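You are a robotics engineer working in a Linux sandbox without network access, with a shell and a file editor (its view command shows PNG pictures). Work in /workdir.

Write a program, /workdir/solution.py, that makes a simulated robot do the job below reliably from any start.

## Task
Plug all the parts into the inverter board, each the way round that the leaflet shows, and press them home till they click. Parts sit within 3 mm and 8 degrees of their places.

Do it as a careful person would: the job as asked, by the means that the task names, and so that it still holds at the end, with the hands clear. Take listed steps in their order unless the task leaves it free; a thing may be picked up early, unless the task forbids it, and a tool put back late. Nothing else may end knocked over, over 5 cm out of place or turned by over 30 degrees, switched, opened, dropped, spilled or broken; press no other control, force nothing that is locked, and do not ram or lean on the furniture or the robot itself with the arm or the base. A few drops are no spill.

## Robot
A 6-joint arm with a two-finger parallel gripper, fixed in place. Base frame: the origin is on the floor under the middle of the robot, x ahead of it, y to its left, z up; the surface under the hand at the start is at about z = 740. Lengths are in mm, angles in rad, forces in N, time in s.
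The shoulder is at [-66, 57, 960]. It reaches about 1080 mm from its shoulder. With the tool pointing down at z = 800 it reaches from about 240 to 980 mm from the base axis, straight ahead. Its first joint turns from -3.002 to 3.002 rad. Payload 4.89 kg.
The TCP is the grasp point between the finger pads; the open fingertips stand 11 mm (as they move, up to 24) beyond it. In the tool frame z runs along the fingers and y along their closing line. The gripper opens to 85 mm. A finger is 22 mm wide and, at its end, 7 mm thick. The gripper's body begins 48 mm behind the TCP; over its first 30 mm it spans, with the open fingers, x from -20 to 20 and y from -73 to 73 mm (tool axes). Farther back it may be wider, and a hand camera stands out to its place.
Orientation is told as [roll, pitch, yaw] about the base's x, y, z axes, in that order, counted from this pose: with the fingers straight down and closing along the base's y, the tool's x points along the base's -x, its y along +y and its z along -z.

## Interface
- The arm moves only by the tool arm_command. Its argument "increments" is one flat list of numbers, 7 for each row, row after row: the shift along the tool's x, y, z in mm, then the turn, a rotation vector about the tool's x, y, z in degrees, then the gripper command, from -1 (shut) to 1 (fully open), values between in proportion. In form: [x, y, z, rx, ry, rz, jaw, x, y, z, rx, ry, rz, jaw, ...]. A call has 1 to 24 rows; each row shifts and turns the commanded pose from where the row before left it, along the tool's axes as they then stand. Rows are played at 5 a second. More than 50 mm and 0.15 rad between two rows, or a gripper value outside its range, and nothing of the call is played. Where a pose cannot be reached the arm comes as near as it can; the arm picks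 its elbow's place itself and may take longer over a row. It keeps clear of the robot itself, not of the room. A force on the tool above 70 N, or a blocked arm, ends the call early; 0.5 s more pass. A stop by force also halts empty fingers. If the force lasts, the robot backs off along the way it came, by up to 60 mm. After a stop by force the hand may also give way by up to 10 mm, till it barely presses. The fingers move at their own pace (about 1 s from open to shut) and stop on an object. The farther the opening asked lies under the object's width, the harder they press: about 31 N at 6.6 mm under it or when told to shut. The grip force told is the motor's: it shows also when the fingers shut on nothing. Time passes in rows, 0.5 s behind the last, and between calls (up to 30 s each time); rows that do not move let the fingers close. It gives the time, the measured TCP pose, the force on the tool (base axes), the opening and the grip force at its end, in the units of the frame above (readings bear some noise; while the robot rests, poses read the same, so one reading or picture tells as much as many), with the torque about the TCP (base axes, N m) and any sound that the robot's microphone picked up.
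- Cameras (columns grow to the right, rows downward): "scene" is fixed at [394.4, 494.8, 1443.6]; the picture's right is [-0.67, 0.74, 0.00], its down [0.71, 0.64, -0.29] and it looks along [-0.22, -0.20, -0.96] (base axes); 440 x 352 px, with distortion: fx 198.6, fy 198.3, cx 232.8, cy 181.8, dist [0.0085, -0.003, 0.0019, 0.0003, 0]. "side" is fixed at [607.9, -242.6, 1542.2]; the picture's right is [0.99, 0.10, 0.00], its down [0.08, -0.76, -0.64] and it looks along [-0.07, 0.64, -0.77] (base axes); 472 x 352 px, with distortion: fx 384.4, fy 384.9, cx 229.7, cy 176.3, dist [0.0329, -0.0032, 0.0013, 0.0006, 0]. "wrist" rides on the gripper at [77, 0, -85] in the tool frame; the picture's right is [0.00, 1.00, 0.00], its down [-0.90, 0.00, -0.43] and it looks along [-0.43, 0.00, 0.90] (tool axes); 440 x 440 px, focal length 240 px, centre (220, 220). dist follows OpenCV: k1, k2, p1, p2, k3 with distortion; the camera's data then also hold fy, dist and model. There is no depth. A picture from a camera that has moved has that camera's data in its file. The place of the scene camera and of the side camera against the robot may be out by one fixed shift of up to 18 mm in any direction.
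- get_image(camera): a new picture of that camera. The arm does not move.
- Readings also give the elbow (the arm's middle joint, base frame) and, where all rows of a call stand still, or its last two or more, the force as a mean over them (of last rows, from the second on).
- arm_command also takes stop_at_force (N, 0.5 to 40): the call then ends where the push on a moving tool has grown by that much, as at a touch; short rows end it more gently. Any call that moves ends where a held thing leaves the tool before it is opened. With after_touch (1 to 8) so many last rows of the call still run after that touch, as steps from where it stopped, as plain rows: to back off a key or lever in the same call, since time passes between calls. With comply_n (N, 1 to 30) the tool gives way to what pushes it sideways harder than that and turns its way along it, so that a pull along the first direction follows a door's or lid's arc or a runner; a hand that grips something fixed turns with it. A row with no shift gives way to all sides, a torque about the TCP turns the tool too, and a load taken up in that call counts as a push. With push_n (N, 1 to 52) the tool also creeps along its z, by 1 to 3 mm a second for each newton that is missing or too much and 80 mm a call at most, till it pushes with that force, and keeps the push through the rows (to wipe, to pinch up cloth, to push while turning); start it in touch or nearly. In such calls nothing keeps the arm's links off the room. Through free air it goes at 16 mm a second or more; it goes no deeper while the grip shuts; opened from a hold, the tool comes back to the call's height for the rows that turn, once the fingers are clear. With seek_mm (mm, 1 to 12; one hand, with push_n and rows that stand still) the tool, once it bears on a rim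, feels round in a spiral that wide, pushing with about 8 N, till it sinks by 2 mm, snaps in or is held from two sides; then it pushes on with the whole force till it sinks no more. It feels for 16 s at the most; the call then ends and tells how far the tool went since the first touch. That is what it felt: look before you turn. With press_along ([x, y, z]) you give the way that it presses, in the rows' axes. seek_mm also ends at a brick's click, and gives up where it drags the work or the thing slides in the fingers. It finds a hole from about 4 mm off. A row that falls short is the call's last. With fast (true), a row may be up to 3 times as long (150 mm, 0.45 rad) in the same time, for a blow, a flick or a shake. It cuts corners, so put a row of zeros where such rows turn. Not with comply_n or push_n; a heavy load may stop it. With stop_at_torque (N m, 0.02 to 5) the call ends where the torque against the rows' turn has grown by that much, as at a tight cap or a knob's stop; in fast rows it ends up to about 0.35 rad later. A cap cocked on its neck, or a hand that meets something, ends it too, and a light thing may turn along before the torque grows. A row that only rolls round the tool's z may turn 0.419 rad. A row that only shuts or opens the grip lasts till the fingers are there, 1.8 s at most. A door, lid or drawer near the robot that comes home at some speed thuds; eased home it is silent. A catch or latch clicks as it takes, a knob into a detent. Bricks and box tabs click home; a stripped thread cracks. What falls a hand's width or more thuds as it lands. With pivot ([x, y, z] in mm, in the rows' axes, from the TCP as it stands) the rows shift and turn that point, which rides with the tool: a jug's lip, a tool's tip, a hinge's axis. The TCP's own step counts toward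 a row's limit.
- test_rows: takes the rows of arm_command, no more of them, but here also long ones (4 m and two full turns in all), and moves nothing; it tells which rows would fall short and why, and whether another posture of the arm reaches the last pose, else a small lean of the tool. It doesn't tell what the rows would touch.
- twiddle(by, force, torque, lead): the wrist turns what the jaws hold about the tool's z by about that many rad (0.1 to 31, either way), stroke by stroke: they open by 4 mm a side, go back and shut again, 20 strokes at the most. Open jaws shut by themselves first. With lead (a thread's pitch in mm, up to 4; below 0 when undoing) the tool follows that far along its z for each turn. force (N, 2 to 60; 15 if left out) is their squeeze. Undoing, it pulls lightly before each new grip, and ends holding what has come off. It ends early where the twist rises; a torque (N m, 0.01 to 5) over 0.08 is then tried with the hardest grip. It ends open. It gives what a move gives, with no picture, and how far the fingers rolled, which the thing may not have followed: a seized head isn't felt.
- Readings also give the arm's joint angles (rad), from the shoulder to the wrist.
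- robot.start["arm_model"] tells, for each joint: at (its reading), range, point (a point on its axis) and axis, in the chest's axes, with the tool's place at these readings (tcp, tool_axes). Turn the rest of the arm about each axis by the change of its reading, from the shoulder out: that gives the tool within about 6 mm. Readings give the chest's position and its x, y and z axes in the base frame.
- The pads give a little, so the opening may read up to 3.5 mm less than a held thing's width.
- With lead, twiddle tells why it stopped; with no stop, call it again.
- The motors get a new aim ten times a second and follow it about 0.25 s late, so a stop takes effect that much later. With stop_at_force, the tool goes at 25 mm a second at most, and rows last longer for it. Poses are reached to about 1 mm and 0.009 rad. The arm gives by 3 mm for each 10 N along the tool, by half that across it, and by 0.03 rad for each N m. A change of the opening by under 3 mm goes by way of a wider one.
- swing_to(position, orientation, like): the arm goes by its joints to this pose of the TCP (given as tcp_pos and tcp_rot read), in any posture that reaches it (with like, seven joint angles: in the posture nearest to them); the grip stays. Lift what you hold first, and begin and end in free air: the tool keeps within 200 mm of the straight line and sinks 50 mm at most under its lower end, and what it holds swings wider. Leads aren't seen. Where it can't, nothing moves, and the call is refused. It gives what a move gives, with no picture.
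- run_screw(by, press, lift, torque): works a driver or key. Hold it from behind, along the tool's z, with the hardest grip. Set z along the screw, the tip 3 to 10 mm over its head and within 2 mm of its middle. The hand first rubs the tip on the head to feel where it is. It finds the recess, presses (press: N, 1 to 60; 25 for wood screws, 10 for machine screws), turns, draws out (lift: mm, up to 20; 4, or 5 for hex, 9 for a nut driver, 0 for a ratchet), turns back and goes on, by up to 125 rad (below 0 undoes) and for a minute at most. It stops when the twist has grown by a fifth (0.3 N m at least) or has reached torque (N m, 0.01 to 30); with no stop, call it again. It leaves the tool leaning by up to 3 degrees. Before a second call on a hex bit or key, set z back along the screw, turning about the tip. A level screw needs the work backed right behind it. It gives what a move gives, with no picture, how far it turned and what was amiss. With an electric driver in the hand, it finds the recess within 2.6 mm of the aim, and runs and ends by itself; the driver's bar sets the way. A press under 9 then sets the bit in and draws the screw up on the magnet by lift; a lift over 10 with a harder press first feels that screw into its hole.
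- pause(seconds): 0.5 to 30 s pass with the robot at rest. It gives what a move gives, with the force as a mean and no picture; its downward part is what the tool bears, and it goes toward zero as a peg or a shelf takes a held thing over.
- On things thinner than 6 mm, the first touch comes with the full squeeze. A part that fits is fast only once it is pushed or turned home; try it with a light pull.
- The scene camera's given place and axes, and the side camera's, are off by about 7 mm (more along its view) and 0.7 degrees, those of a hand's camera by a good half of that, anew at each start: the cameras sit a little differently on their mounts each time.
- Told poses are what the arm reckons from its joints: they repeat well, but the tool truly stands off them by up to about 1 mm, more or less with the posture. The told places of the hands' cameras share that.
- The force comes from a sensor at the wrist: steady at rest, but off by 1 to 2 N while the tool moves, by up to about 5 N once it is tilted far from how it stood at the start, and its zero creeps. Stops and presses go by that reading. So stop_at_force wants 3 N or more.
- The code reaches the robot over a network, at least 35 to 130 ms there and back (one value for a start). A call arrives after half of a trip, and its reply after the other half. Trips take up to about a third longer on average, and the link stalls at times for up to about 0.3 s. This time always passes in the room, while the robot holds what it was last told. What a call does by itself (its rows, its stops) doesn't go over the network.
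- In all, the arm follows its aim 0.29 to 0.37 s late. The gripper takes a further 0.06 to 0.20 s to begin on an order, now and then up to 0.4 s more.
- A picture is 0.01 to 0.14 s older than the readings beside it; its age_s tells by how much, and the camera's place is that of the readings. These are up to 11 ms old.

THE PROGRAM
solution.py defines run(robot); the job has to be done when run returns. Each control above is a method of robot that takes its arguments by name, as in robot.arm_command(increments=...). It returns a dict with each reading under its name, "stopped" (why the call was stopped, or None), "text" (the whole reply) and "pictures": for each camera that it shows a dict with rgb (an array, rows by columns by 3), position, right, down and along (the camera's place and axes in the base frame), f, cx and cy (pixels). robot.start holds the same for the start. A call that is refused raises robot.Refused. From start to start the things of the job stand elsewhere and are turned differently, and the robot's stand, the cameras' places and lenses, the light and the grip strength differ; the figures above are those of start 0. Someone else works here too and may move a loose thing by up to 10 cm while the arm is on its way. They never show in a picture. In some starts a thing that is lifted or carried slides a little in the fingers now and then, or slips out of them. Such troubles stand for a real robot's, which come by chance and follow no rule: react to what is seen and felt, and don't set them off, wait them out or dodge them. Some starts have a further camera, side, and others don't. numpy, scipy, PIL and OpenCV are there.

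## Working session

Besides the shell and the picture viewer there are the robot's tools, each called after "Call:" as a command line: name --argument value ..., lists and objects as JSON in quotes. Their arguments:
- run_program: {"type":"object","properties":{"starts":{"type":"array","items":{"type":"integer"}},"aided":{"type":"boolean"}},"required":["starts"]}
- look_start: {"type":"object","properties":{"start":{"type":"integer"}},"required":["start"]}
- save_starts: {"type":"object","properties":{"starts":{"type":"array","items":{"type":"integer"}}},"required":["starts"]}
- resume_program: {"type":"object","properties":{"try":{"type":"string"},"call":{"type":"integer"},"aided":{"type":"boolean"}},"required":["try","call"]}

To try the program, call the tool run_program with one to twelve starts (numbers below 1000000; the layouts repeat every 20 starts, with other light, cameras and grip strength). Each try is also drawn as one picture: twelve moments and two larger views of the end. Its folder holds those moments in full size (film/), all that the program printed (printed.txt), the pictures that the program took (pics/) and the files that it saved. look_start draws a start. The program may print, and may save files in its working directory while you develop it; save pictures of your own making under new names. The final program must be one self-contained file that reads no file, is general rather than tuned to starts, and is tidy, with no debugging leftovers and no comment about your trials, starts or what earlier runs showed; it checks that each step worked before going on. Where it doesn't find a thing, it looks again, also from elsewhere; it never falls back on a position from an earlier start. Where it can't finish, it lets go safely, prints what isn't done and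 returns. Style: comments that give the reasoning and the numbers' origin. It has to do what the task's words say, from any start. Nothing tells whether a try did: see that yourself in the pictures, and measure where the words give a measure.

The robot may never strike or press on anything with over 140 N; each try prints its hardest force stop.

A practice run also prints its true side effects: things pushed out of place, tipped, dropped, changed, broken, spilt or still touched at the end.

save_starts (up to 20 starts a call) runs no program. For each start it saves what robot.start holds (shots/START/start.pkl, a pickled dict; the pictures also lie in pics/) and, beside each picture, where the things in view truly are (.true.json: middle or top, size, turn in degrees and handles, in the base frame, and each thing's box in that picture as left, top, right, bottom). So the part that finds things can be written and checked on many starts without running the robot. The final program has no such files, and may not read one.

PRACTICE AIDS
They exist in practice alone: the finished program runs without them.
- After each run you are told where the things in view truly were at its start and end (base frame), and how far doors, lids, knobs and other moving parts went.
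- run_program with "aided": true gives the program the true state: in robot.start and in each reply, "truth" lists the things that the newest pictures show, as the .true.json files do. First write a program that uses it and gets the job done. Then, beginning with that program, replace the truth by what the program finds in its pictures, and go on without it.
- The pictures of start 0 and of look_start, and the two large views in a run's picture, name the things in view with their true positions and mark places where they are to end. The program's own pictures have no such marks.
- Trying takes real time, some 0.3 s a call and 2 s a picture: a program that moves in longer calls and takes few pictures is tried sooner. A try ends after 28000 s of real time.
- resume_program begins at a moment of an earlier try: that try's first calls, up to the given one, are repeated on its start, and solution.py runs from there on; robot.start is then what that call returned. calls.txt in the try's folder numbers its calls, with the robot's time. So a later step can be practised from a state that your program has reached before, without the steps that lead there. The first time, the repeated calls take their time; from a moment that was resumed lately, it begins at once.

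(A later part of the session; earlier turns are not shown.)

```bash
cd /workdir/src; cat e_pictures.py f_board.py
```

```text
# ======================================================================================
# Pictures of the wrist camera
# ======================================================================================


class Calibration:
    """The board's pose in the base's frame, and how the wrist camera differs from what is told."""

    def __init__(self):
        self.board, self.mount_error, self.gain = pose(), pose(), np.ones(3, np.float32)


class View:
    """A picture and the place it was taken from, in the board's frame."""

    def __init__(self, picture, opening, calibration):
        axes = np.array([picture["right"], picture["down"], picture["along"]]).T
        self.told = pose(Rotation.from_matrix(axes).as_matrix(), picture["position"])
        self.rgb, self.f = picture["rgb"], picture["f"]
        self.centre = np.array([picture["cx"], picture["cy"]]) - 0.5  # pixels count from their middles
        self.size = np.array(self.rgb.shape[1::-1])
        self.opening, self.calibration = opening, calibration
        self.settle()

    def settle(self):
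        """Takes up the calibration as it now stands."""
        told = inverse(self.calibration.board) @ self.told
        camera = told @ self.calibration.mount_error
        self.tool, self.eye, self.axes = told @ inverse(MOUNT), camera[:3, 3], camera[:3, :3].T
        self.hand = np.zeros(self.rgb.shape[:2], np.uint8)
        hand = hand_balls(round(self.opening))
        local = self.local(place(self.tool, hand[:, :3]))
        for (x, y, depth), radius in zip(local, hand[:, 3]):
            if depth > radius + 12:
                middle = np.round(self.centre + self.f * np.array([x, y]) / depth).astype(int)
                cv2.circle(self.hand, middle.tolist(), int(self.f * (radius + 2.5) / depth), 1, -1)

    def local(self, points):
        return (points - self.eye) @ self.axes.T

    def project(self, points):
        local = self.local(points)
        return self.centre + self.f * local[..., :2] / np.maximum(local[..., 2:], 1)

    def pixel_rate(self, points):
        """How the pixels of points move as the points do."""
        local = self.local(points)
        slant = (local[:, :2] / local[:, 2:])[:, :, None]
        return self.f / local[:, 2, None, None] * (self.axes[None, :2] - slant * self.axes[2])

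    def shows(self, points, past_hand=True):
        """Which points lie in the picture (and, with past_hand, clear of the hand)."""
        pixels = np.round(self.project(points)).astype(int)
        inside = (self.local(points)[:, 2] > 30) & ((pixels > 4) & (pixels < self.size - 5)).all(1)
        if past_hand:
            inside[inside] = self.hand[pixels[inside, 1], pixels[inside, 0]] == 0
        return inside

    def scale_at(self, point):
        """Pixels per mm."""
        return self.f / max(self.local(point)[2], 30)

    def tones(self):
        return to_tones(self.rgb)

    def plain_tones(self):
        """Without thin bright lines, such as the print round the sockets."""
        return to_tones(cv2.morphologyEx(self.rgb, cv2.MORPH_OPEN, np.ones((3, 3), np.uint8)))

    def likeness(self):
        balanced = self.rgb.astype(np.float32) * self.calibration.gain
        return (likeness_to_paints(cv2.GaussianBlur(balanced, (0, 0), 0.6)) * 255).astype(np.uint8)

    def silhouettes(self, blocks, grown):
        """The outline in the picture of each solid, grown by so many mm; None if out of sight."""
        corners = blocks.middles[:, None] + (CUBE * (blocks.halves[:, None] + grown)) @ blocks.axes
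        local = self.local(corners)
        for points in local:
            ahead = points[:, 2] > 20
            if not ahead.all():
                # Cut off what lies behind the camera.
                a, b = points[ahead][:, None], points[~ahead][None]
                cuts = a + (b - a) * ((a[..., 2:] - 20) / (a[..., 2:] - b[..., 2:]))
                points = np.vstack([points[ahead], cuts.reshape(-1, 3)])
            pixels = self.centre + self.f * points[:, :2] / points[:, 2:]
            if ahead.any() and (pixels.max(0) > 0).all() and (pixels.min(0) < self.size).all():
                yield cv2.convexHull(np.round(pixels).astype(np.int32))
            else:
                yield None


def to_tones(rgb):
    return cv2.GaussianBlur(rgb.astype(np.float32), (0, 0), 0.6)


def steps_in(profiles, apart_by):
    """The steps in colour along profiles, and their size against the grain, which grows with the light."""
    step = np.linalg.norm(profiles[:, apart_by:] - profiles[:, :-apart_by], axis=2)
    light = (profiles[:, apart_by:] + profiles[:, :-apart_by]).mean(2) / 2
    return step, step / (0.6 * np.sqrt(light + 8))


def sample(image, pixels, border=cv2.BORDER_REPLICATE):
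    """Bilinear look-up of an image at an array (rows, columns, 2) of pixel positions."""
    return cv2.remap(image, pixels.astype(np.float32), None, cv2.INTER_LINEAR, borderMode=border)


class Evidence:
    """What a view says for and against each paint, where the known things don't account for it.

    It covers a window round a point, or the whole picture. Where a known thing or the hand may
    stand before the point, it says nothing; nor where a thing of any colour shows, such as the
    leaflet with its pictures of parts. With held, the hand is behind the point instead.
    """

    def __init__(self, view, known, point=None, radius=60, held=False):
        self.view, self.held = view, held
        low, high = np.zeros(2, int), view.size
        if point is not None:
            reach = 1.4 * radius * view.scale_at(point)
            low = np.clip(view.project(point) - reach, 0, view.size - 3).astype(int)
            high = np.clip(view.project(point) + reach, low + 3, view.size).astype(int)
        window = np.s_[low[1]:high[1], low[0]:high[0]]
        self.low, self.size = low, high - low
        hand = view.hand[window] > 0
        expected = np.where(hand, 1 << PAINT["black"] | 1 << PAINT["grey"], 0).astype(np.int32)
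        covered = (hand & (not held)).astype(np.uint8)
        before = known.in_front(point, view.eye) if point is not None else np.zeros(len(known.paints))
        for outline, paints, is_before in zip(view.silhouettes(known, 1.2), known.paints, before):
            if outline is not None:
                inside = cv2.fillConvexPoly(np.zeros_like(covered), outline - low, 1)
                expected[inside > 0] |= paints
                if is_before or paints == 1 << PAINT["any"]:
                    covered |= inside
        likeness = view.likeness[:, window[0], window[1]]
        explained = np.zeros_like(covered)
        for index in range(len(PAINTS)):
            explained = np.maximum(explained, likeness[index] * (expected >> index & 1).astype(np.uint8))
        self.open = covered == 0
        self.open[[0, -1]] = self.open[:, [0, -1]] = False
        # A pixel that fits nothing counts a little against a paint.
        self.gain = (likeness.astype(np.float32) - np.maximum(explained, 40)) * (self.open / np.float32(255))
        self.gain[PAINT["any"]] = 0
        self.likeness = likeness

    def look_up(self, shape, poses, spacing):
        """For each pose and point of the shape's skin: index into the maps, and area seen (px)."""
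        skin, seen = shape.skin(spacing)
        view = self.view
        axes = (view.axes @ poses[:, :3, :3]).astype(np.float32)
        origins = view.local(poses[:, :3, 3]).astype(np.float32)
        local = axes @ skin[:, :3].T + origins[:, :, None]
        scale = np.float32(view.f) / np.maximum(local[:, 2], 20)
        offset = view.centre - self.low + 0.5
        column = np.clip(local[:, 0] * scale + np.float32(offset[0]), 0, self.size[0] - 1).astype(int)
        row = np.clip(local[:, 1] * scale + np.float32(offset[1]), 0, self.size[1] - 1).astype(int)
        toward = unit(-np.einsum("nji,nj->ni", axes, origins) - shape.middle).astype(np.float32)
        area = np.maximum(toward @ skin[:, 3:6].T, 0) * seen[(toward @ DIRECTIONS.T).argmax(1)]
        area *= skin[:, 6] * scale * scale
        return (skin[:, 7].astype(int) * self.size[1] + row) * self.size[0] + column, area

    def score(self, shape, poses, spacing):
        """For each pose: the pixels that speak for it, less those that speak against it."""
        index, area = self.look_up(shape, poses, spacing)
        return (self.gain.ravel()[index] * area).sum(1)

    def tally(self, shape, T):
        """Pixels of the shape at T that are in sight, that fit their paint, and their score."""
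        index, area = self.look_up(shape, T[None], 2.0)
        area = area * self.open.ravel()[index % self.open.size] * (index < PAINT["any"] * self.open.size)
        return np.array([area.sum(), (area * self.likeness.ravel()[index]).sum() / 255,
                         (area * self.gain.ravel()[index]).sum()])

    def marks_met(self, kind, T):
        """Pixels of a part's marks that stand out from the face they are on, less those that don't."""
        skin, _ = kind.shape.skin(1.2)
        index, area = (a[0] for a in self.look_up(kind.shape, T[None], 1.2))
        row, column = np.divmod(index % self.open.size, self.size[0])
        colours = np.log(self.view.tones[row + self.low[1], column + self.low[0]] + 12)
        toward = unit(place(inverse(T), self.view.eye) - kind.shape.middle)
        seen, total = (area > 0) & self.open[row, column], 0.0
        for normal in (*np.eye(3), *-np.eye(3)):
            face = seen & (skin[:, 3:6] @ normal > 0.7)
            plain, marked = face & (skin[:, 7] == PAINT[kind.paint]), face & kind.marked
            if normal @ toward > 0.2 and plain.sum() > 20:
                # The faintest mark, a blurred wire hole, is 0.8 off in these logarithms; grain 0.1.
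                contrast = np.linalg.norm(colours[marked] - np.median(colours[plain], axis=0), axis=1)
                total += area[marked] @ np.clip((contrast - 0.4) / 0.25, -1, 1)
        return total

    def shows(self, points):
        pixels = np.clip(np.round(self.view.project(points)) - self.low, 0, self.size - 1).astype(int)
        return self.view.shows(points, past_hand=False) & self.open[pixels[:, 1], pixels[:, 0]]


def visible_edges(view, shape, T, shows):
    """The edge points of a shape at T that a view shows: places, directions, lengths stood for."""
    e = shape.edges
    eye = place(inverse(T), view.eye)
    ray = unit(eye - e[:, :3])
    front1, front2 = (e[:, 6:9] * ray).sum(1), (e[:, 9:12] * ray).sum(1)
    outline = (front1 > 0) != (front2 > 0)
    # A crease beside a face seen almost edge-on merges with that face's other edge.
    crease = (np.minimum(front1, front2) > 0.15) & (e[:, 13] == 0)
    e, ray, outline = (a[outline | crease] for a in (e, ray, outline))
    # A rounded edge is seen where the line of sight grazes it; a rounded crease at its middle.
    both = e[:, 6:9] + e[:, 9:12]
    graze = unit(np.cross(e[:, 3:6], ray))
    graze *= np.sign((graze * both).sum(1))[:, None]
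    bulge = np.where(outline[:, None], graze, unit(both))
    inward = both / (1 + (e[:, 6:9] * e[:, 9:12]).sum(1))[:, None]
    points = place(T, e[:, :3] + e[:, 12:13] * (bulge - inward))
    seen = shows(points) & ~shape.hides(e[:, :3] + 0.25 * bulge + 0.3 * ray, eye)
    return points[seen], e[seen, 3:6] @ T[:3, :3].T, e[seen, 14]


def find_edges(view, tones, points, directions, reach):
    """Looks across each predicted edge, up to reach pixels, for the step in colour.

    Returns how a shift of each point moves its edge in the picture (px per mm), how far off
    the step lies (px), and how clear it is (0 to 1).
    """
    pixels, rate = view.project(points), view.pixel_rate(points)
    along = unit(np.einsum("nij,nj->ni", rate, directions))
    across = along[:, ::-1] * [1, -1]
    offsets = np.arange(-reach - 1, reach + 1.01, 0.5)
    line = pixels[:, None] + offsets[:, None] * across[:, None]
    profile = sum(sample(tones, line + s * along[:, None]) for s in (-1.2, 0, 1.2)) / 3
    step, size = steps_in(profile, 2)
    size, offsets = size[:, 1:-1], offsets[2:-2]
    peak = (step[:, 1:-1] >= step[:, :-2]) & (step[:, 1:-1] > step[:, 2:])
    clear = size ** 2 / (size ** 2 + 1)
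    merit = peak * clear * size ** 0.25 * np.exp(-0.5 * (offsets / (0.75 * reach)) ** 2)
    best, rows = merit.argmax(1), np.arange(len(points))
    left, top, right = (step[rows, best + k] for k in range(3))
    fraction = 0.5 * (left - right) / np.minimum(left - 2 * top + right, -1e-6)
    off = offsets[best] + 0.5 * np.clip(fraction, -0.5, 0.5)
    return np.einsum("ni,nij->nj", across, rate), off, (peak * clear)[rows, best]

# ======================================================================================
# Finding the board, and calibrating the wrist camera on it
# ======================================================================================

TABLE_HEIGHT = 740.0


def rough_features(rgb, valid, pixel):
    """Darkness and greenness against the surroundings, which light and colour cast leave alone."""
    logs = np.log(rgb.astype(np.float32) + 12)
    raw = np.dstack([-logs.mean(2), 4 * (logs[..., 1] - logs[..., 0])]) * valid[..., None]
    around = cv2.GaussianBlur(raw, (0, 0), 110 / pixel)
    around /= cv2.GaussianBlur(valid, (0, 0), 110 / pixel)[..., None] + 1e-3
    return np.clip(cv2.GaussianBlur(raw - around * valid[..., None], (0, 0), 1), -0.7, 0.7)


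def from_above(picture, middle, half, pixel):
    """The features of a picture of any camera, as seen straight down on the mat's level."""
    steps = np.arange(-round(half / pixel), round(half / pixel) + 1) * pixel
    x, y = np.meshgrid(middle[0] + steps, middle[1] + steps)
    points = np.dstack([x, y, np.full(x.shape, TABLE_HEIGHT + 20)]) - picture["position"]
    local = points @ np.array([picture["right"], picture["down"], picture["along"]]).T
    slant = local[..., :2] / np.maximum(local[..., 2:], 1)
    # The fixed cameras' distortion stays under two pixels, which does not matter here.
    pixels = slant * picture["f"] + (picture["cx"], picture["cy"])
    clear = np.ones(picture["rgb"].shape[:2], np.float32)
    if "dist" not in picture:
        clear -= View(picture, FULL_OPENING, Calibration()).hand
    valid = (sample(clear, pixels, cv2.BORDER_CONSTANT) > 0.99).astype(np.float32)
    return rough_features(sample(picture["rgb"], pixels), valid, pixel)


def board_template(pixel):
    """The features of the mat with the board and the nests, centred on the board."""
    count = round(700 / pixel)
    x, y = np.meshgrid(*[np.arange(-count, count + 1) * pixel] * 2)
    rgb = np.full((*x.shape, 3), (125, 150, 135), np.float32)
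    colours = {"mat": (150, 150, 150), "pcb": (50, 90, 65), "black": (45, 45, 45)}
    for prism in MAT_SHAPE.solids[:1] + BOARD.solids:
        if prism.paint in colours:
            low, high = prism.outline.min(0), prism.outline.max(0)
            rgb[(x > low[0]) & (x < high[0]) & (y > low[1]) & (y < high[1])] = colours[prism.paint]
    features = rough_features(rgb, np.ones(x.shape, np.float32), pixel)
    left, right, front, back = (count + round(edge / pixel) for edge in (-440, 440, -165, 250))
    return features[front:back, left:right], (count - left, count - front)


def board_roughly(pictures, middle, half, pixel, headings):
    """The board's likeliest pose in a square about a point, and how well it matches (up to 1)."""
    seen = sum(from_above(picture, middle, half, pixel) for picture in pictures)
    template, origin = board_template(pixel)
    centre, best = (len(seen) - 1) / 2, (-1.0, pose())
    for degrees in headings:
        turned = cv2.warpAffine(seen, cv2.getRotationMatrix2D((centre, centre), degrees, 1), seen.shape[:2])
        # A floor under the contrast keeps blank stretches from matching by chance.
        energy = cv2.matchTemplate((turned ** 2).sum(2), np.ones(template.shape[:2], np.float32), cv2.TM_CCORR)
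        own = (template ** 2).sum()
        match = cv2.matchTemplate(turned, template, cv2.TM_CCORR) / np.sqrt(own * np.maximum(energy, 0.3 * own))
        _, peak, _, corner = cv2.minMaxLoc(match)
        if peak > best[0]:
            R = turn(Z, degrees)
            offset = R @ np.r_[(np.add(corner, origin) - centre) * pixel, 0]
            best = peak, pose(R, offset + (middle[0], middle[1], TABLE_HEIGHT + MAT_THICKNESS))
    return best[1], best[0]


def upper_edges():
    """The board's and the nests' top edges; the lower ones drown in shadows and print."""
    shape = Shape(BOARD.prisms, 4.0)
    shape.edges = shape.edges[shape.edges[:, 11] > 0.5]
    return shape


BOARD_EDGES = upper_edges()


def likeliest_move(view, points, directions, slack):
    """The level move, of up to slack mm, that lays the edge points on the most steps in colour."""
    rate = view.pixel_rate(points)
    across = unit(np.einsum("nij,nj->ni", rate, directions))[:, ::-1] * [1, -1]
    offsets = np.arange(-30, 30.01, 0.5)
    profile = sample(view.plain_tones, view.project(points)[:, None] + offsets[:, None] * across[:, None])
    size = steps_in(profile, 4)[1]
    clear = size ** 2 / (size ** 2 + 9)
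    rate, middle = np.einsum("ni,nij->nj", across, rate), points.mean(0)
    slopes = np.c_[rate[:, :2], np.cross(points - middle, rate)[:, 2]]
    shifts = np.linspace(-slack, slack, 21)
    moves = np.array(list(itertools.product(shifts, shifts, np.linspace(-slack, slack, 9) / 500)))
    index = np.clip(np.round(2 * moves @ slopes.T).astype(int) + clear.shape[1] // 2, 0, clear.shape[1] - 1)
    x, y, angle = moves[clear[np.arange(len(points)), index].sum(1).argmax()]
    return twisted(pose(), np.array([x, y, 0, 0, 0, angle]), middle)


def calibrate(views, calibration, slacks):
    """Fits the board's pose and the camera's mount to the views; tells the share of edges met.

    There is a round for each slack: how far (mm) a view may be from agreeing with the rest.
    What is known beforehand: the table is level, and the mount is out by a few mm and about
    half a degree. Turned and tilted views tell the mount's error from the board's.
    """
    firmness = np.r_[[1e-3] * 3, [2e6] * 2, 10, [0.3] * 3, [3e4] * 3]
    for slack in slacks:
        normal, pull, met, count = np.diag(firmness), np.zeros(12), 0, 1
        pull[3:5] = firmness[3:5] * np.cross(Z, calibration.board[2, :3])[:2]
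        pull[6:] = -firmness[6:] * twist_between(pose(), calibration.mount_error)
        for view in views:
            points, directions, _ = visible_edges(view, BOARD_EDGES, pose(), view.shows)
            if len(points) < 40:
                continue
            moved = place(likeliest_move(view, points, directions, slack), points) if slack else points
            rate, off, clear = find_edges(view, view.plain_tones, moved, directions, 3 if slack else 2)
            weights = clear / (1 + (off / (1.2 if slack else 0.6)) ** 2) ** 2
            met, count = met + ((np.abs(off) < 0.7) & (clear > 0.5)).sum(), count + len(off)
            off = off + (rate * (moved - points)).sum(1)
            own_rate = rate @ view.axes.T
            slopes = np.c_[rate, np.cross(points, rate), -own_rate, -np.cross(view.local(points), own_rate)]
            normal += slopes.T @ (slopes * weights[:, None])
            pull += slopes.T @ (weights * off)
        step = np.linalg.solve(normal, pull)
        calibration.board = calibration.board @ twisted(pose(), step[:6], np.zeros(3))
        calibration.mount_error = calibration.mount_error @ twisted(pose(), step[6:], np.zeros(3))
        for view in views:
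            view.settle()
    return met / count


def balance_colours(views, calibration):
    """Sets the gains that make the mat read 150, 150, 150."""
    points = np.array([(x, y, 0.0) for x in range(-380, 380, 9) for y in range(-105, 240, 9)
                       if abs(x) > 170 or y > 130])
    colours = []
    for view in views:
        pixels = np.round(view.project(points[view.shows(points)])).astype(int)
        colours.append(view.rgb[pixels[:, 1], pixels[:, 0]])
    colours = np.vstack(colours) + 0.5
    brightness = colours.mean(1)
    lit = colours[brightness > np.percentile(brightness, 25)]
    tint = np.median(lit / lit.mean(1, keepdims=True), axis=0)
    calibration.gain = (150 / np.median(brightness) / tint).astype(np.float32)
```

```bash
cd /workdir/src; cat g_parts.py
```

```text
# ======================================================================================
# Finding parts in the views, and which way round they are
# ======================================================================================

# Rounds of a search: poses kept, tries for each, their spread in mm and degrees, skin spacing.
WIDE_SEARCH = [(300, 14, 7, 6, 5.0), (90, 16, 5, 8, 5.0), (40, 30, 4, 9, 5.0), (20, 40, 3, 8, 3.5)]
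NEAR_SEARCH = [(12, 50, 2, 6, 3.5), (8, 60, 1.5, 4, 3.5), (6, 60, 1, 3, 2.0), (4, 60, 0.7, 2, 2.0)]


def floor_under(points):
    """The height of the table, the mat or the board under points."""
    x, y = points[..., 0], points[..., 1]
    on_mat = (x > MAT[0][0]) & (x < MAT[0][1]) & (y > MAT[1][0]) & (y < MAT[1][1])
    return np.where((np.abs(x) < 135) & (np.abs(y) < 85), PCB_TOP, np.where(on_mat, 0, -MAT_THICKNESS))


def resting(shape, R, point):
    """The pose of a shape that is turned by R and set down with its middle over a point."""
    T = pose(R, point - R @ shape.middle)
    corners = place(T, shape.corners)
    return shifted(T, Z * (floor_under(corners) - corners[:, 2]).max())


def lying_turns(kind):
    """The turns that lay a part on each of its sides."""
    return [turn(X, 90) @ turn(Z, roll) for roll in range(0, 360, 45 if kind.round else 90)]


def other_ways(kind, T):
    """Poses in which a part fills much the same space as at T, but another way round."""
    quarter = [turn(Z, degrees) for degrees in range(0, 360, 30 if kind.round else 90)]
    ups = [np.eye(3), turn(X, 180)] + ([] if kind.round else [turn(a, d) for a in (X, Y) for d in (90, -90)])
    # The body is what the eye goes by, not the pins.
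    middle = Z * kind.height / 2
    return np.array([T @ pose(up @ R, middle - up @ R @ middle) for up in ups for R in quarter])


def same_way(kind, A, B):
    twins = [B, B @ pose(turn(Z, 180))] if kind.reversible else [B]
    return any(apart(A, twin)[1] < 35 for twin in twins)


class Sight:
    """What several views show round one point, beyond the known things."""

    def __init__(self, views, known, point, rng, radius=70, held=False):
        self.evidence = [Evidence(view, known, point, radius, held) for view in views
                         if view.shows(point[None], past_hand=False)[0]]
        self.point, self.rng = point, rng

    def score(self, shape, poses, spacing=2.0):
        return sum((e.score(shape, poses, spacing) for e in self.evidence), np.zeros(len(poses)))

    def tally(self, shape, T):
        return sum((e.tally(shape, T) for e in self.evidence), np.zeros(3))

    def merits(self, kind, poses):
        """Rates the ways round. Scores within 3 % of the best are as good: then the marks decide."""
        scores = self.score(kind.shape, poses)
        marks = [sum(e.marks_met(kind, T) for e in self.evidence) for T in poses]
        return marks - 0.5 * np.maximum(scores.max() - 0.03 * abs(scores.max()) - scores, 0)

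    def climb(self, shape, poses, rounds, freedom=np.eye(6)):
        """Jolts each pose at random and keeps what scores better. The best come first.

        freedom projects the jolts onto the moves that the part is free to make.
        """
        for keep, tries, shift, degrees, spacing in rounds:
            poses = poses[:keep]
            twists = self.rng.normal(size=(len(poses), tries, 6)) * np.repeat([shift, np.radians(degrees)], 3)
            twists = twists @ freedom * np.linspace(0, 1, tries)[:, None]
            turns = Rotation.from_rotvec(twists[..., 3:].reshape(-1, 3)).as_matrix().reshape(-1, tries, 3, 3)
            tried = np.repeat(poses[:, None], tries, axis=1)
            middles = tried[..., :3, :3] @ shape.middle + tried[..., :3, 3] + twists[..., :3]
            tried[..., :3, :3] = turns @ tried[..., :3, :3]
            tried[..., :3, 3] = middles - tried[..., :3, :3] @ shape.middle
            scores = self.score(shape, tried.reshape(-1, 4, 4), spacing).reshape(-1, tries)
            poses = tried[np.arange(len(poses)), scores.argmax(1)][np.argsort(-scores.max(1))]
        return poses

    def sharpen(self, shape, T, belief=None, reaches=(4, 3, 2, 2, 1.5)):
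        """Fits a shape's edges to those in the views.

        belief: a pose known beforehand and its firmness (inverse covariance of a twist about
        the shape's middle). Returns the pose, the doubt of its rim in mm, the share of edges met.
        """
        expected, firmness = belief or (T, np.diag(np.repeat([2.0, np.radians(6)], 3) ** -2))
        for reach in reaches:
            middle = place(T, shape.middle)
            normal, pull = firmness.copy(), firmness @ twist_between(T, expected, shape.middle)
            met, count = 0, 1
            for evidence in self.evidence:
                view = evidence.view
                points, directions, lengths = visible_edges(view, shape, T, evidence.shows)
                if len(points) < 5:
                    continue
                rate, off, clear = find_edges(view, view.tones, points, directions, reach)
                slopes = np.c_[rate, np.cross(points - middle, rate)]
                # An edge is good to half a pixel, and its errors go together over some 8 mm.
                weights = clear / (1 + (off / (0.4 * reach)) ** 2) ** 2 * (lengths / 8) / 0.5 ** 2
                normal += slopes.T @ (slopes * weights[:, None])
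                pull += slopes.T @ (weights * off)
                met, count = met + (lengths * clear * (np.abs(off) < 0.8)).sum(), count + lengths.sum()
            T = twisted(T, np.linalg.solve(normal, pull), middle)
        lever = np.repeat([1, 0.7 * shape.radius], 3)
        doubt = np.linalg.eigvalsh(normal / np.outer(lever, lever))[0] ** -0.5
        return T, doubt, met / count


class Fit:
    """A part's best pose in a sight, and how far it can be trusted.

    With a hint the search stays near that pose, else it tries every way the part may rest.
    """

    def __init__(self, kind, sight, hint=None):
        shape = kind.shape
        if hint is None:
            seeds = [resting(shape, turn(Z, yaw) @ R, sight.point) for yaw in range(0, 360, 15)
                     for R in (np.eye(3), turn(X, 180), *lying_turns(kind))]
            seeds += [T for T in kind.nests + kind.seats if np.linalg.norm((T[:3, 3] - sight.point)[:2]) < 25]
            poses = sight.climb(shape, np.array(seeds), WIDE_SEARCH)
        else:
            poses = np.array([hint] * 3)
        best = sight.climb(shape, poses, NEAR_SEARCH)[0]
        rivals = other_ways(kind, sight.sharpen(shape, best)[0])
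        rivals = sight.climb(shape, rivals, [(24, 30, 2, 4, 3.5), (24, 30, 1, 2, 3.5)])
        fits = []
        for T in [best, *rivals[np.argsort(-sight.merits(kind, rivals))]]:
            if len(fits) < 4 and not any(same_way(kind, T, other) for other, *_ in fits):
                fits.append(sight.sharpen(shape, T))
        merits = sight.merits(kind, np.array([T for T, *_ in fits]))
        first, *others = np.argsort(-merits)
        self.pose, self.doubt, self.edges_met = fits[first]
        second = next((i for i in others if not same_way(kind, self.pose, fits[i][0])), first)
        self.rival, self.lead = fits[second][0], merits[first] - merits[second]
        self.seen, fitting, gain = sight.tally(shape, self.pose)
        self.fitting, self.gain = fitting / max(self.seen, 1), gain / max(self.seen, 1)


def telling(kind, A, B, toward):
    """How well the marks tell two poses of a part apart, seen from each direction (0 to 1)."""
    marks, seen = kind.shape.skin(1.2)[0][kind.marked], np.zeros(len(toward))
    for one, other in ((A, B), (B, A)):
        lone = KDTree(place(other, marks[:, :3])).query(place(one, marks[:, :3]))[0] > 1.5
        seen += np.maximum(toward @ one[:3, :3] @ marks[lone, 3:6].T - 0.15, 0) @ marks[lone, 6]
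    return seen / (seen.max() + 1)


def likely_places(kind, views, known, count):
    """Where on the table the views agree in showing the part's paint, unaccounted for."""
    x, y = np.meshgrid(np.arange(*TABLE[0], 5.0), np.arange(*TABLE[1], 5.0))
    points = np.dstack([x, y, x])
    points[..., 2] = floor_under(points) + 14
    votes, weights = np.zeros(x.shape), np.zeros(x.shape)
    for view in views:
        evidence, blur = Evidence(view, known), 6 * view.f / view.eye[2]
        maps = np.dstack([np.maximum(evidence.gain[PAINT[kind.paint]], 0), evidence.open]).astype(np.float32)
        found = sample(cv2.GaussianBlur(maps, (0, 0), blur), view.project(points), cv2.BORDER_CONSTANT)
        # From afar, or at a flat angle, a view tells less.
        weight = np.maximum(unit(view.eye - points)[..., 2], 0) ** 3 * (view.local(points)[..., 2] > 30)
        votes, weights = votes + weight * found[..., 0], weights + weight * found[..., 1]
    votes /= weights + 0.4
    for _ in range(count):
        index = np.unravel_index(votes.argmax(), votes.shape)
        if votes[index] < 0.04:
            return
        yield points[index]
        votes[np.linalg.norm(points - points[index], axis=2) < 28] = 0
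```

```bash
cd /workdir/src; cat h_arm.py i_room.py; cat ../t3.py
```

```text
# ======================================================================================
# Driving the arm
# ======================================================================================

ROW_LENGTH, ROW_TURN, ROWS_A_CALL = 46.0, 8.2, 24  # just under the robot's limits; mm, degrees


class Trouble(Exception):
    """A step did not work. The job looks again and tries anew."""


def rows_between(A, B, length=ROW_LENGTH):
    """Poses on the straight way from A to B, with B but without A."""
    distance, angle = apart(A, B)
    count = max(1, math.ceil(max(distance / length, angle / ROW_TURN)))
    return [between(A, B, (i + 1) / count) for i in range(count)]


class Arm:
    """Takes and tells poses in the board's frame.

    The robot adds each row to the pose it was last told, which it does not tell back, and from
    which the tool may lag by a millimetre of friction or more under load. So that pose is kept
    here, as the aim.
    """

    def __init__(self, robot, calibration):
        self.robot, self.calibration, self.clicked = robot, calibration, False
        self.note(robot.start)
        self.commanded, self.opening = self.measured, min(self.width, FULL_OPENING)

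    def note(self, reply):
        R = Rotation.from_euler("xyz", reply["tcp_rot"]).as_matrix() @ TOOL_DOWN
        self.measured, self.width = pose(R, reply["tcp_pos"]), reply["gripper_width"]
        self.base_force = np.array(reply["ft_force"], float)
        self.clicked |= "snap" in str(reply.get("heard"))

    @property
    def tool(self):
        return inverse(self.calibration.board) @ self.measured

    @property
    def aim(self):
        return inverse(self.calibration.board) @ self.commanded

    @property
    def force(self):
        return self.base_force @ self.calibration.board[:3, :3]

    def play(self, poses, **options):
        """Runs through the poses, one a row. Tells why the robot stopped early, or None."""
        jaw = float(np.clip(2 * self.opening / FULL_OPENING - 1, -1, 1))
        for first in range(0, len(poses), ROWS_A_CALL):
            rows, last = [], self.commanded
            for T in poses[first:first + ROWS_A_CALL]:
                T = self.calibration.board @ T
                step, last = inverse(last) @ T, T
                rows += [*step[:3, 3].tolist(), *np.degrees(rotvec(step[:3, :3])).tolist(), jaw]
            reply = self.robot.arm_command(increments=rows, **options)
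            self.note(reply)
            self.commanded = last
            if reply["stopped"] or "push_n" in options:
                # The robot has chosen its own place. A turn that was done still stands.
                turned = apart(last, self.measured)[1] < 1.5
                self.commanded = pose((last if turned else self.measured)[:3, :3], self.measured[:3, 3])
                return reply["stopped"]
        return None

    def travel(self, poses):
        """Runs through free air, and comes to rest so that a picture can be taken."""
        stopped = self.play([*poses, poses[-1], poses[-1]])
        distance, angle = apart(self.commanded, self.measured)
        # At rest in free air the tool shows where the aim truly is, but for friction.
        self.commanded = between(self.commanded, self.measured, 1 if distance > 2 or angle > 1 else 0.3)
        if stopped or distance > 8 or angle > 4:
            raise Trouble(f"the arm did not get there ({stopped or 'it fell short'})")

    def move(self, T, length=ROW_LENGTH):
        self.travel(rows_between(self.aim, T, length))

    def feel_toward(self, T, force, speed):
        """Goes straight toward T, at speed mm a second, till it feels the force. True if it did."""
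        return self.play(rows_between(self.aim, T, speed / 5), stop_at_force=force) is not None

    def set_opening(self, opening):
        self.opening = opening
        self.play([self.aim])

    def picture(self, camera="wrist"):
        return self.robot.get_image(camera=camera)["pictures"][camera]

    def view(self):
        return View(self.picture(), self.width, self.calibration)


# ======================================================================================
# Keeping clear of things: routes and viewpoints
# ======================================================================================

BERTH = 12.0  # kept on the way, where the arm lags and cuts corners by a few mm
GROUND = Blocks([(MAT_SHAPE, pose()), (TABLE_SHAPE, pose())])
COLUMN = Shape([Prism(circle(90, *SHOULDER[:2]), 0, SHOULDER[2] + 90, "any", smooth=True)])
# Stands for the ground as long as the loose parts have not all been found: none is taller.
CLUTTER = Blocks([(TABLE_SHAPE, pose(None, 60 * Z))])


class Room:
    """The bench with the given things on it, [(shape, pose), ...]."""

    def __init__(self, calibration, things, ground=GROUND):
        self.board, self.base, self.ground = calibration.board, inverse(calibration.board), ground
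        standing = [(shape, T) for shape, T in BENCH if shape not in (MAT_SHAPE, TABLE_SHAPE)]
        self.things = Blocks([*standing, (COLUMN, self.base), *things])

    def joints(self, T):
        return joints_for(self.board @ T)

    def gaps(self, poses, opening, load=None):
        """The least gap to the things, and to the ground, of the robot at these poses.

        load: points of a held part in the tool's frame. Out of reach counts as no gap at all.
        """
        hand = hand_balls(round(opening))
        # Only the fingers' shape is known closely; the rest gets a margin, the arm a larger one.
        hand = hand + np.outer(np.arange(len(hand)) >= 2 * len(FINGER), (0, 0, 0, 2))
        if load is not None:
            hand = np.vstack([hand, np.c_[load, np.ones(len(load))]])
        everything = []
        for T in poses:
            q = self.joints(T)
            if q is None:
                return -1.0, -1.0
            arm = arm_balls(q)
            everything += [np.c_[place(T, hand[:, :3]), hand[:, 3]],
                           np.c_[place(self.base, arm[:, :3]), arm[:, 3] + 8]]
        everything = np.vstack(everything)
        return tuple(blocks.gaps(everything[:, :3], everything[:, 3], 2 * BERTH).min()
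                     for blocks in (self.things, self.ground))

    def glides(self, A, B, length):
        """Ways from A to B: the tool turns as the joints would; it goes straight, or as they would."""
        first, last = self.joints(A), self.joints(B)
        if first is None or last is None:
            yield rows_between(A, B, length)
            return
        for straight in (True, False):
            count = len(rows_between(A, B, length))
            while True:
                shares = np.linspace(0, 1, count + 1)
                poses = [self.base @ chain(first + share * (last - first))[0] for share in shares]
                if straight:
                    poses = [pose(T[:3, :3], between(A, B, share)[:3, 3]) for T, share in zip(poses, shares)]
                excess = (np.array([apart(*pair) for pair in itertools.pairwise(poses)]) /
                          (length, ROW_TURN)).max()
                if excess <= 1.001:
                    break
                count = math.ceil(count * excess)
            joints = [self.joints(T) for T in poses]
            if all(q is not None for q in joints) and np.abs(np.diff(joints, axis=0)).max() < 0.4:
                yield poses[1:]

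    def leg(self, A, B, opening, load, berth, length):
        for poses in self.glides(A, B, length):
            halfway = [between(a, b, 0.5) for a, b in zip([A, *poses], poses)]
            if min(self.gaps(poses + halfway, opening, load)) >= berth:
                return poses
        return None

    def raised(self, T, height, opening, load):
        """T lifted till the hand and its load are that high, and drawn in till it is in reach."""
        hand = hand_balls(round(opening))
        lowest = (place(T, hand[:, :3])[:, 2] - hand[:, 3]).min()
        if load is not None:
            lowest = min(lowest, place(T, load)[:, 2].min())
        inward = unit((place(self.base, SHOULDER) - T[:3, 3]) * (1, 1, 0))
        for drawn in (0, 15, 30, 60, 100, 150, -30, -60, -100):
            lifted = shifted(T, max(height - lowest, 0) * Z + drawn * inward)
            if self.joints(lifted) is not None:
                return lifted
        return T

    def route(self, start, goal, opening, load=None):
        """Rows from start to goal, no higher than they need be; None if no way is found."""
        direct = self.leg(start, goal, opening, load, BERTH, ROW_LENGTH)
        if direct:
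            return direct
        # Close to its ends the way can be no wider than they are.
        berths = [min(BERTH, min(self.gaps([T], opening, load)) - 1.5) for T in (start, goal)]
        for height in (70, 100, 150, 220, 320):
            up, over = (self.raised(T, height, opening, load) for T in (start, goal))
            legs = [self.leg(start, up, opening, load, berths[0], 30),
                    self.leg(up, over, opening, load, BERTH, ROW_LENGTH),
                    self.leg(over, goal, opening, load, berths[1], 30)]
            if all(legs):
                # A row of rest at each corner keeps the arm from cutting it.
                return [*legs[0], up, *legs[1], over, *legs[2]]
        return None

    def hidden_share(self, points, eye):
        """The share of the points that things hide from an eye."""
        rays = points[:, None] + np.arange(8, 130, 4)[:, None] * unit(eye - points)[:, None]
        return (self.things.gaps(rays.reshape(-1, 3), 0, 1).reshape(len(points), -1) < 1).any(1).mean()

    def viewpoints(self, tool, point, distances, merit, rng, count=1500):
        """Tool poses from which the open hand's camera sees a point, the better ones first.

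        merit rates the tool's axes and the directions from the point to the camera; the time to
        get there from tool, and a leaning hand, count against it.
        """
        yaws = np.where(rng.random(count) < 0.5, heading(tool[:3, 1]) - 90 + rng.normal(0, 15, count),
                        rng.uniform(0, 360, count))
        leans = rng.normal(0, 1, (count, 3)) * (1, 1, 0) * rng.uniform(0, 0.45, (count, 1))
        axes = (Rotation.from_rotvec(leans) * Rotation.from_rotvec(np.outer(np.radians(yaws), Z))).as_matrix()
        axes = axes @ TOOL_DOWN
        # The point goes into the picture's upper half, or between the open fingers.
        slants = np.where(rng.random((count, 1)) < 0.75, rng.uniform((-0.4, -0.5), (0.4, -0.05), (count, 2)),
                          rng.uniform((-0.06, -0.05), (0.06, 0.25), (count, 2)))
        toward = -np.einsum("nij,nj->ni", axes @ MOUNT[:3, :3], unit(np.c_[slants, np.ones(count)]))
        eyes = point + toward * rng.uniform(*distances, (count, 1))
        places = eyes - axes @ MOUNT[:3, 3]
        rows = np.maximum(np.linalg.norm(places - tool[:3, 3], axis=1) / ROW_LENGTH,
                          angles_to(axes, tool[:3, :3]) / ROW_TURN)
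        merits = merit(axes, toward) - 0.015 * rows - 0.3 * (leans ** 2).sum(1)
        around = point + 10 * ball_of_directions(14)[:7]
        for i in np.argsort(-merits):
            T = pose(axes[i], places[i])
            if (self.joints(T) is not None and self.hidden_share(around, eyes[i]) < 0.3
                    and min(self.gaps([T], FULL_OPENING)) > 1.5 * BERTH):
                yield T


def angles_to(axes, R):
    """Degrees between each of several rotations and one more."""
    return np.degrees(np.arccos(np.clip((np.einsum("nij,ij->n", axes, R) - 1) / 2, -1, 1)))


def novelty(toward, point, views):
    """Merit of directions to look from: aslant by about 30 degrees, and unlike those before."""
    merit = -((np.degrees(np.arccos(toward[:, 2])) - 32) / 35) ** 2
    earlier = [unit(view.eye - point) for view in views if view.shows(point[None])[0]]
    if earlier:
        nearest = np.degrees(np.arccos(np.clip(toward @ np.transpose(earlier), -1, 1))).min(1)
        merit += 1.5 * np.minimum(nearest / 55, 1)
    return merit

import pickle,time
class Job:
    def __init__(s,robot):
        s.cal=Calibration(); s.arm=Arm(robot,s.cal); s.rng=np.random.default_rng(0); s.log=[]; s.robot=robot
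    def look(s,room,point,dist,merit,tag):
        for T in itertools.islice(room.viewpoints(s.arm.tool,np.array(point,float),dist,merit,s.rng),8):
            r=room.route(s.arm.aim,T,85)
            if r: break
        else: print('no view',tag); return None
        s.arm.travel(r); rep=s.robot.get_image(camera='wrist'); s.log.append((tag,dict(rep)))
        print(tag,len(r),'rows',np.round(apart(s.arm.tool,T),2))
        return View(rep['pictures']['wrist'],85,s.cal)
def run(robot):
    np.set_printoptions(suppress=True,precision=2,linewidth=160)
    j=Job(robot); c=j.cal; t0=time.time()
    c.board,m=board_roughly(list(robot.start['pictures'].values()),(200,0),1300,10,range(0,360,5))
    R=lambda:Room(c,[],CLUTTER)
    v=j.look(R(),(0,40,45),(400,440),lambda a,t:8*t[:,2]+np.abs(a[:,0,1]),'over')
    h=heading(c.board[:3,0])
    c.board,m2=board_roughly([j.log[-1][1]['pictures']['wrist']],c.board[:2,3],560,4,np.arange(h-7,h+7.1,1)); v.settle()
    print(m,m2,calibrate([v],c,[20,6,3,0])); V=[v]
    for k in range(5):
        p=np.array([0,0,45.])
        V.append(j.look(R(),p,(200,260),lambda a,t:np.min([angles_to(a,u.tool[:3,:3]) for u in V],0)/70-1.5*np.abs(a[:,2,2]+0.85)+t[:,2],'cal'))
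    print(calibrate(V,c,[10,5,2,0,0,0]),c.board[:3,3],heading(c.board[:3,0]),twist_between(pose(),c.mount_error)*[1,1,1,57,57,57])
    for u in (-340,0,340):
        W=[]
        for k in range(2):
            p=np.array([u,20+130*(u==0),10.]); W.append(j.look(R(),p,(320,380),lambda a,t:novelty(t,p,W)+3*t[:,2],'survey'))
        V+=W
    print(calibrate(V,c,[3,0,0,0]),c.board[:3,3],heading(c.board[:3,0]),twist_between(pose(),c.mount_error)*[1,1,1,57,57,57])
    balance_colours(V,c)
    truth={}
    for tag,rep in j.log:
        for t in rep['truth']:
            if 'main' not in t['name']: truth[tuple(t['centre'])]=t
    P=sorted([(place(inverse(c.board),k),t['name']) for k,t in truth.items()],key=lambda a:a[0][0])
    seen=set()
    for p,name in P:
        if 'card' in name and name in seen: continue
        seen.add(name); W=[]
        room=Room(c,[(Shape([box(span(30),span(30),(-20,22),'any')]),pose(None,q)) for q,_ in P if q is not p])
        for k in range(3): W.append(j.look(room,p,(150,190),lambda a,t:novelty(t,p,[w for w in W if w]),(name,tuple(p))))
    pickle.dump((j.log,c.__dict__,P),open('log.pkl','wb')); print('real',time.time()-t0)
```

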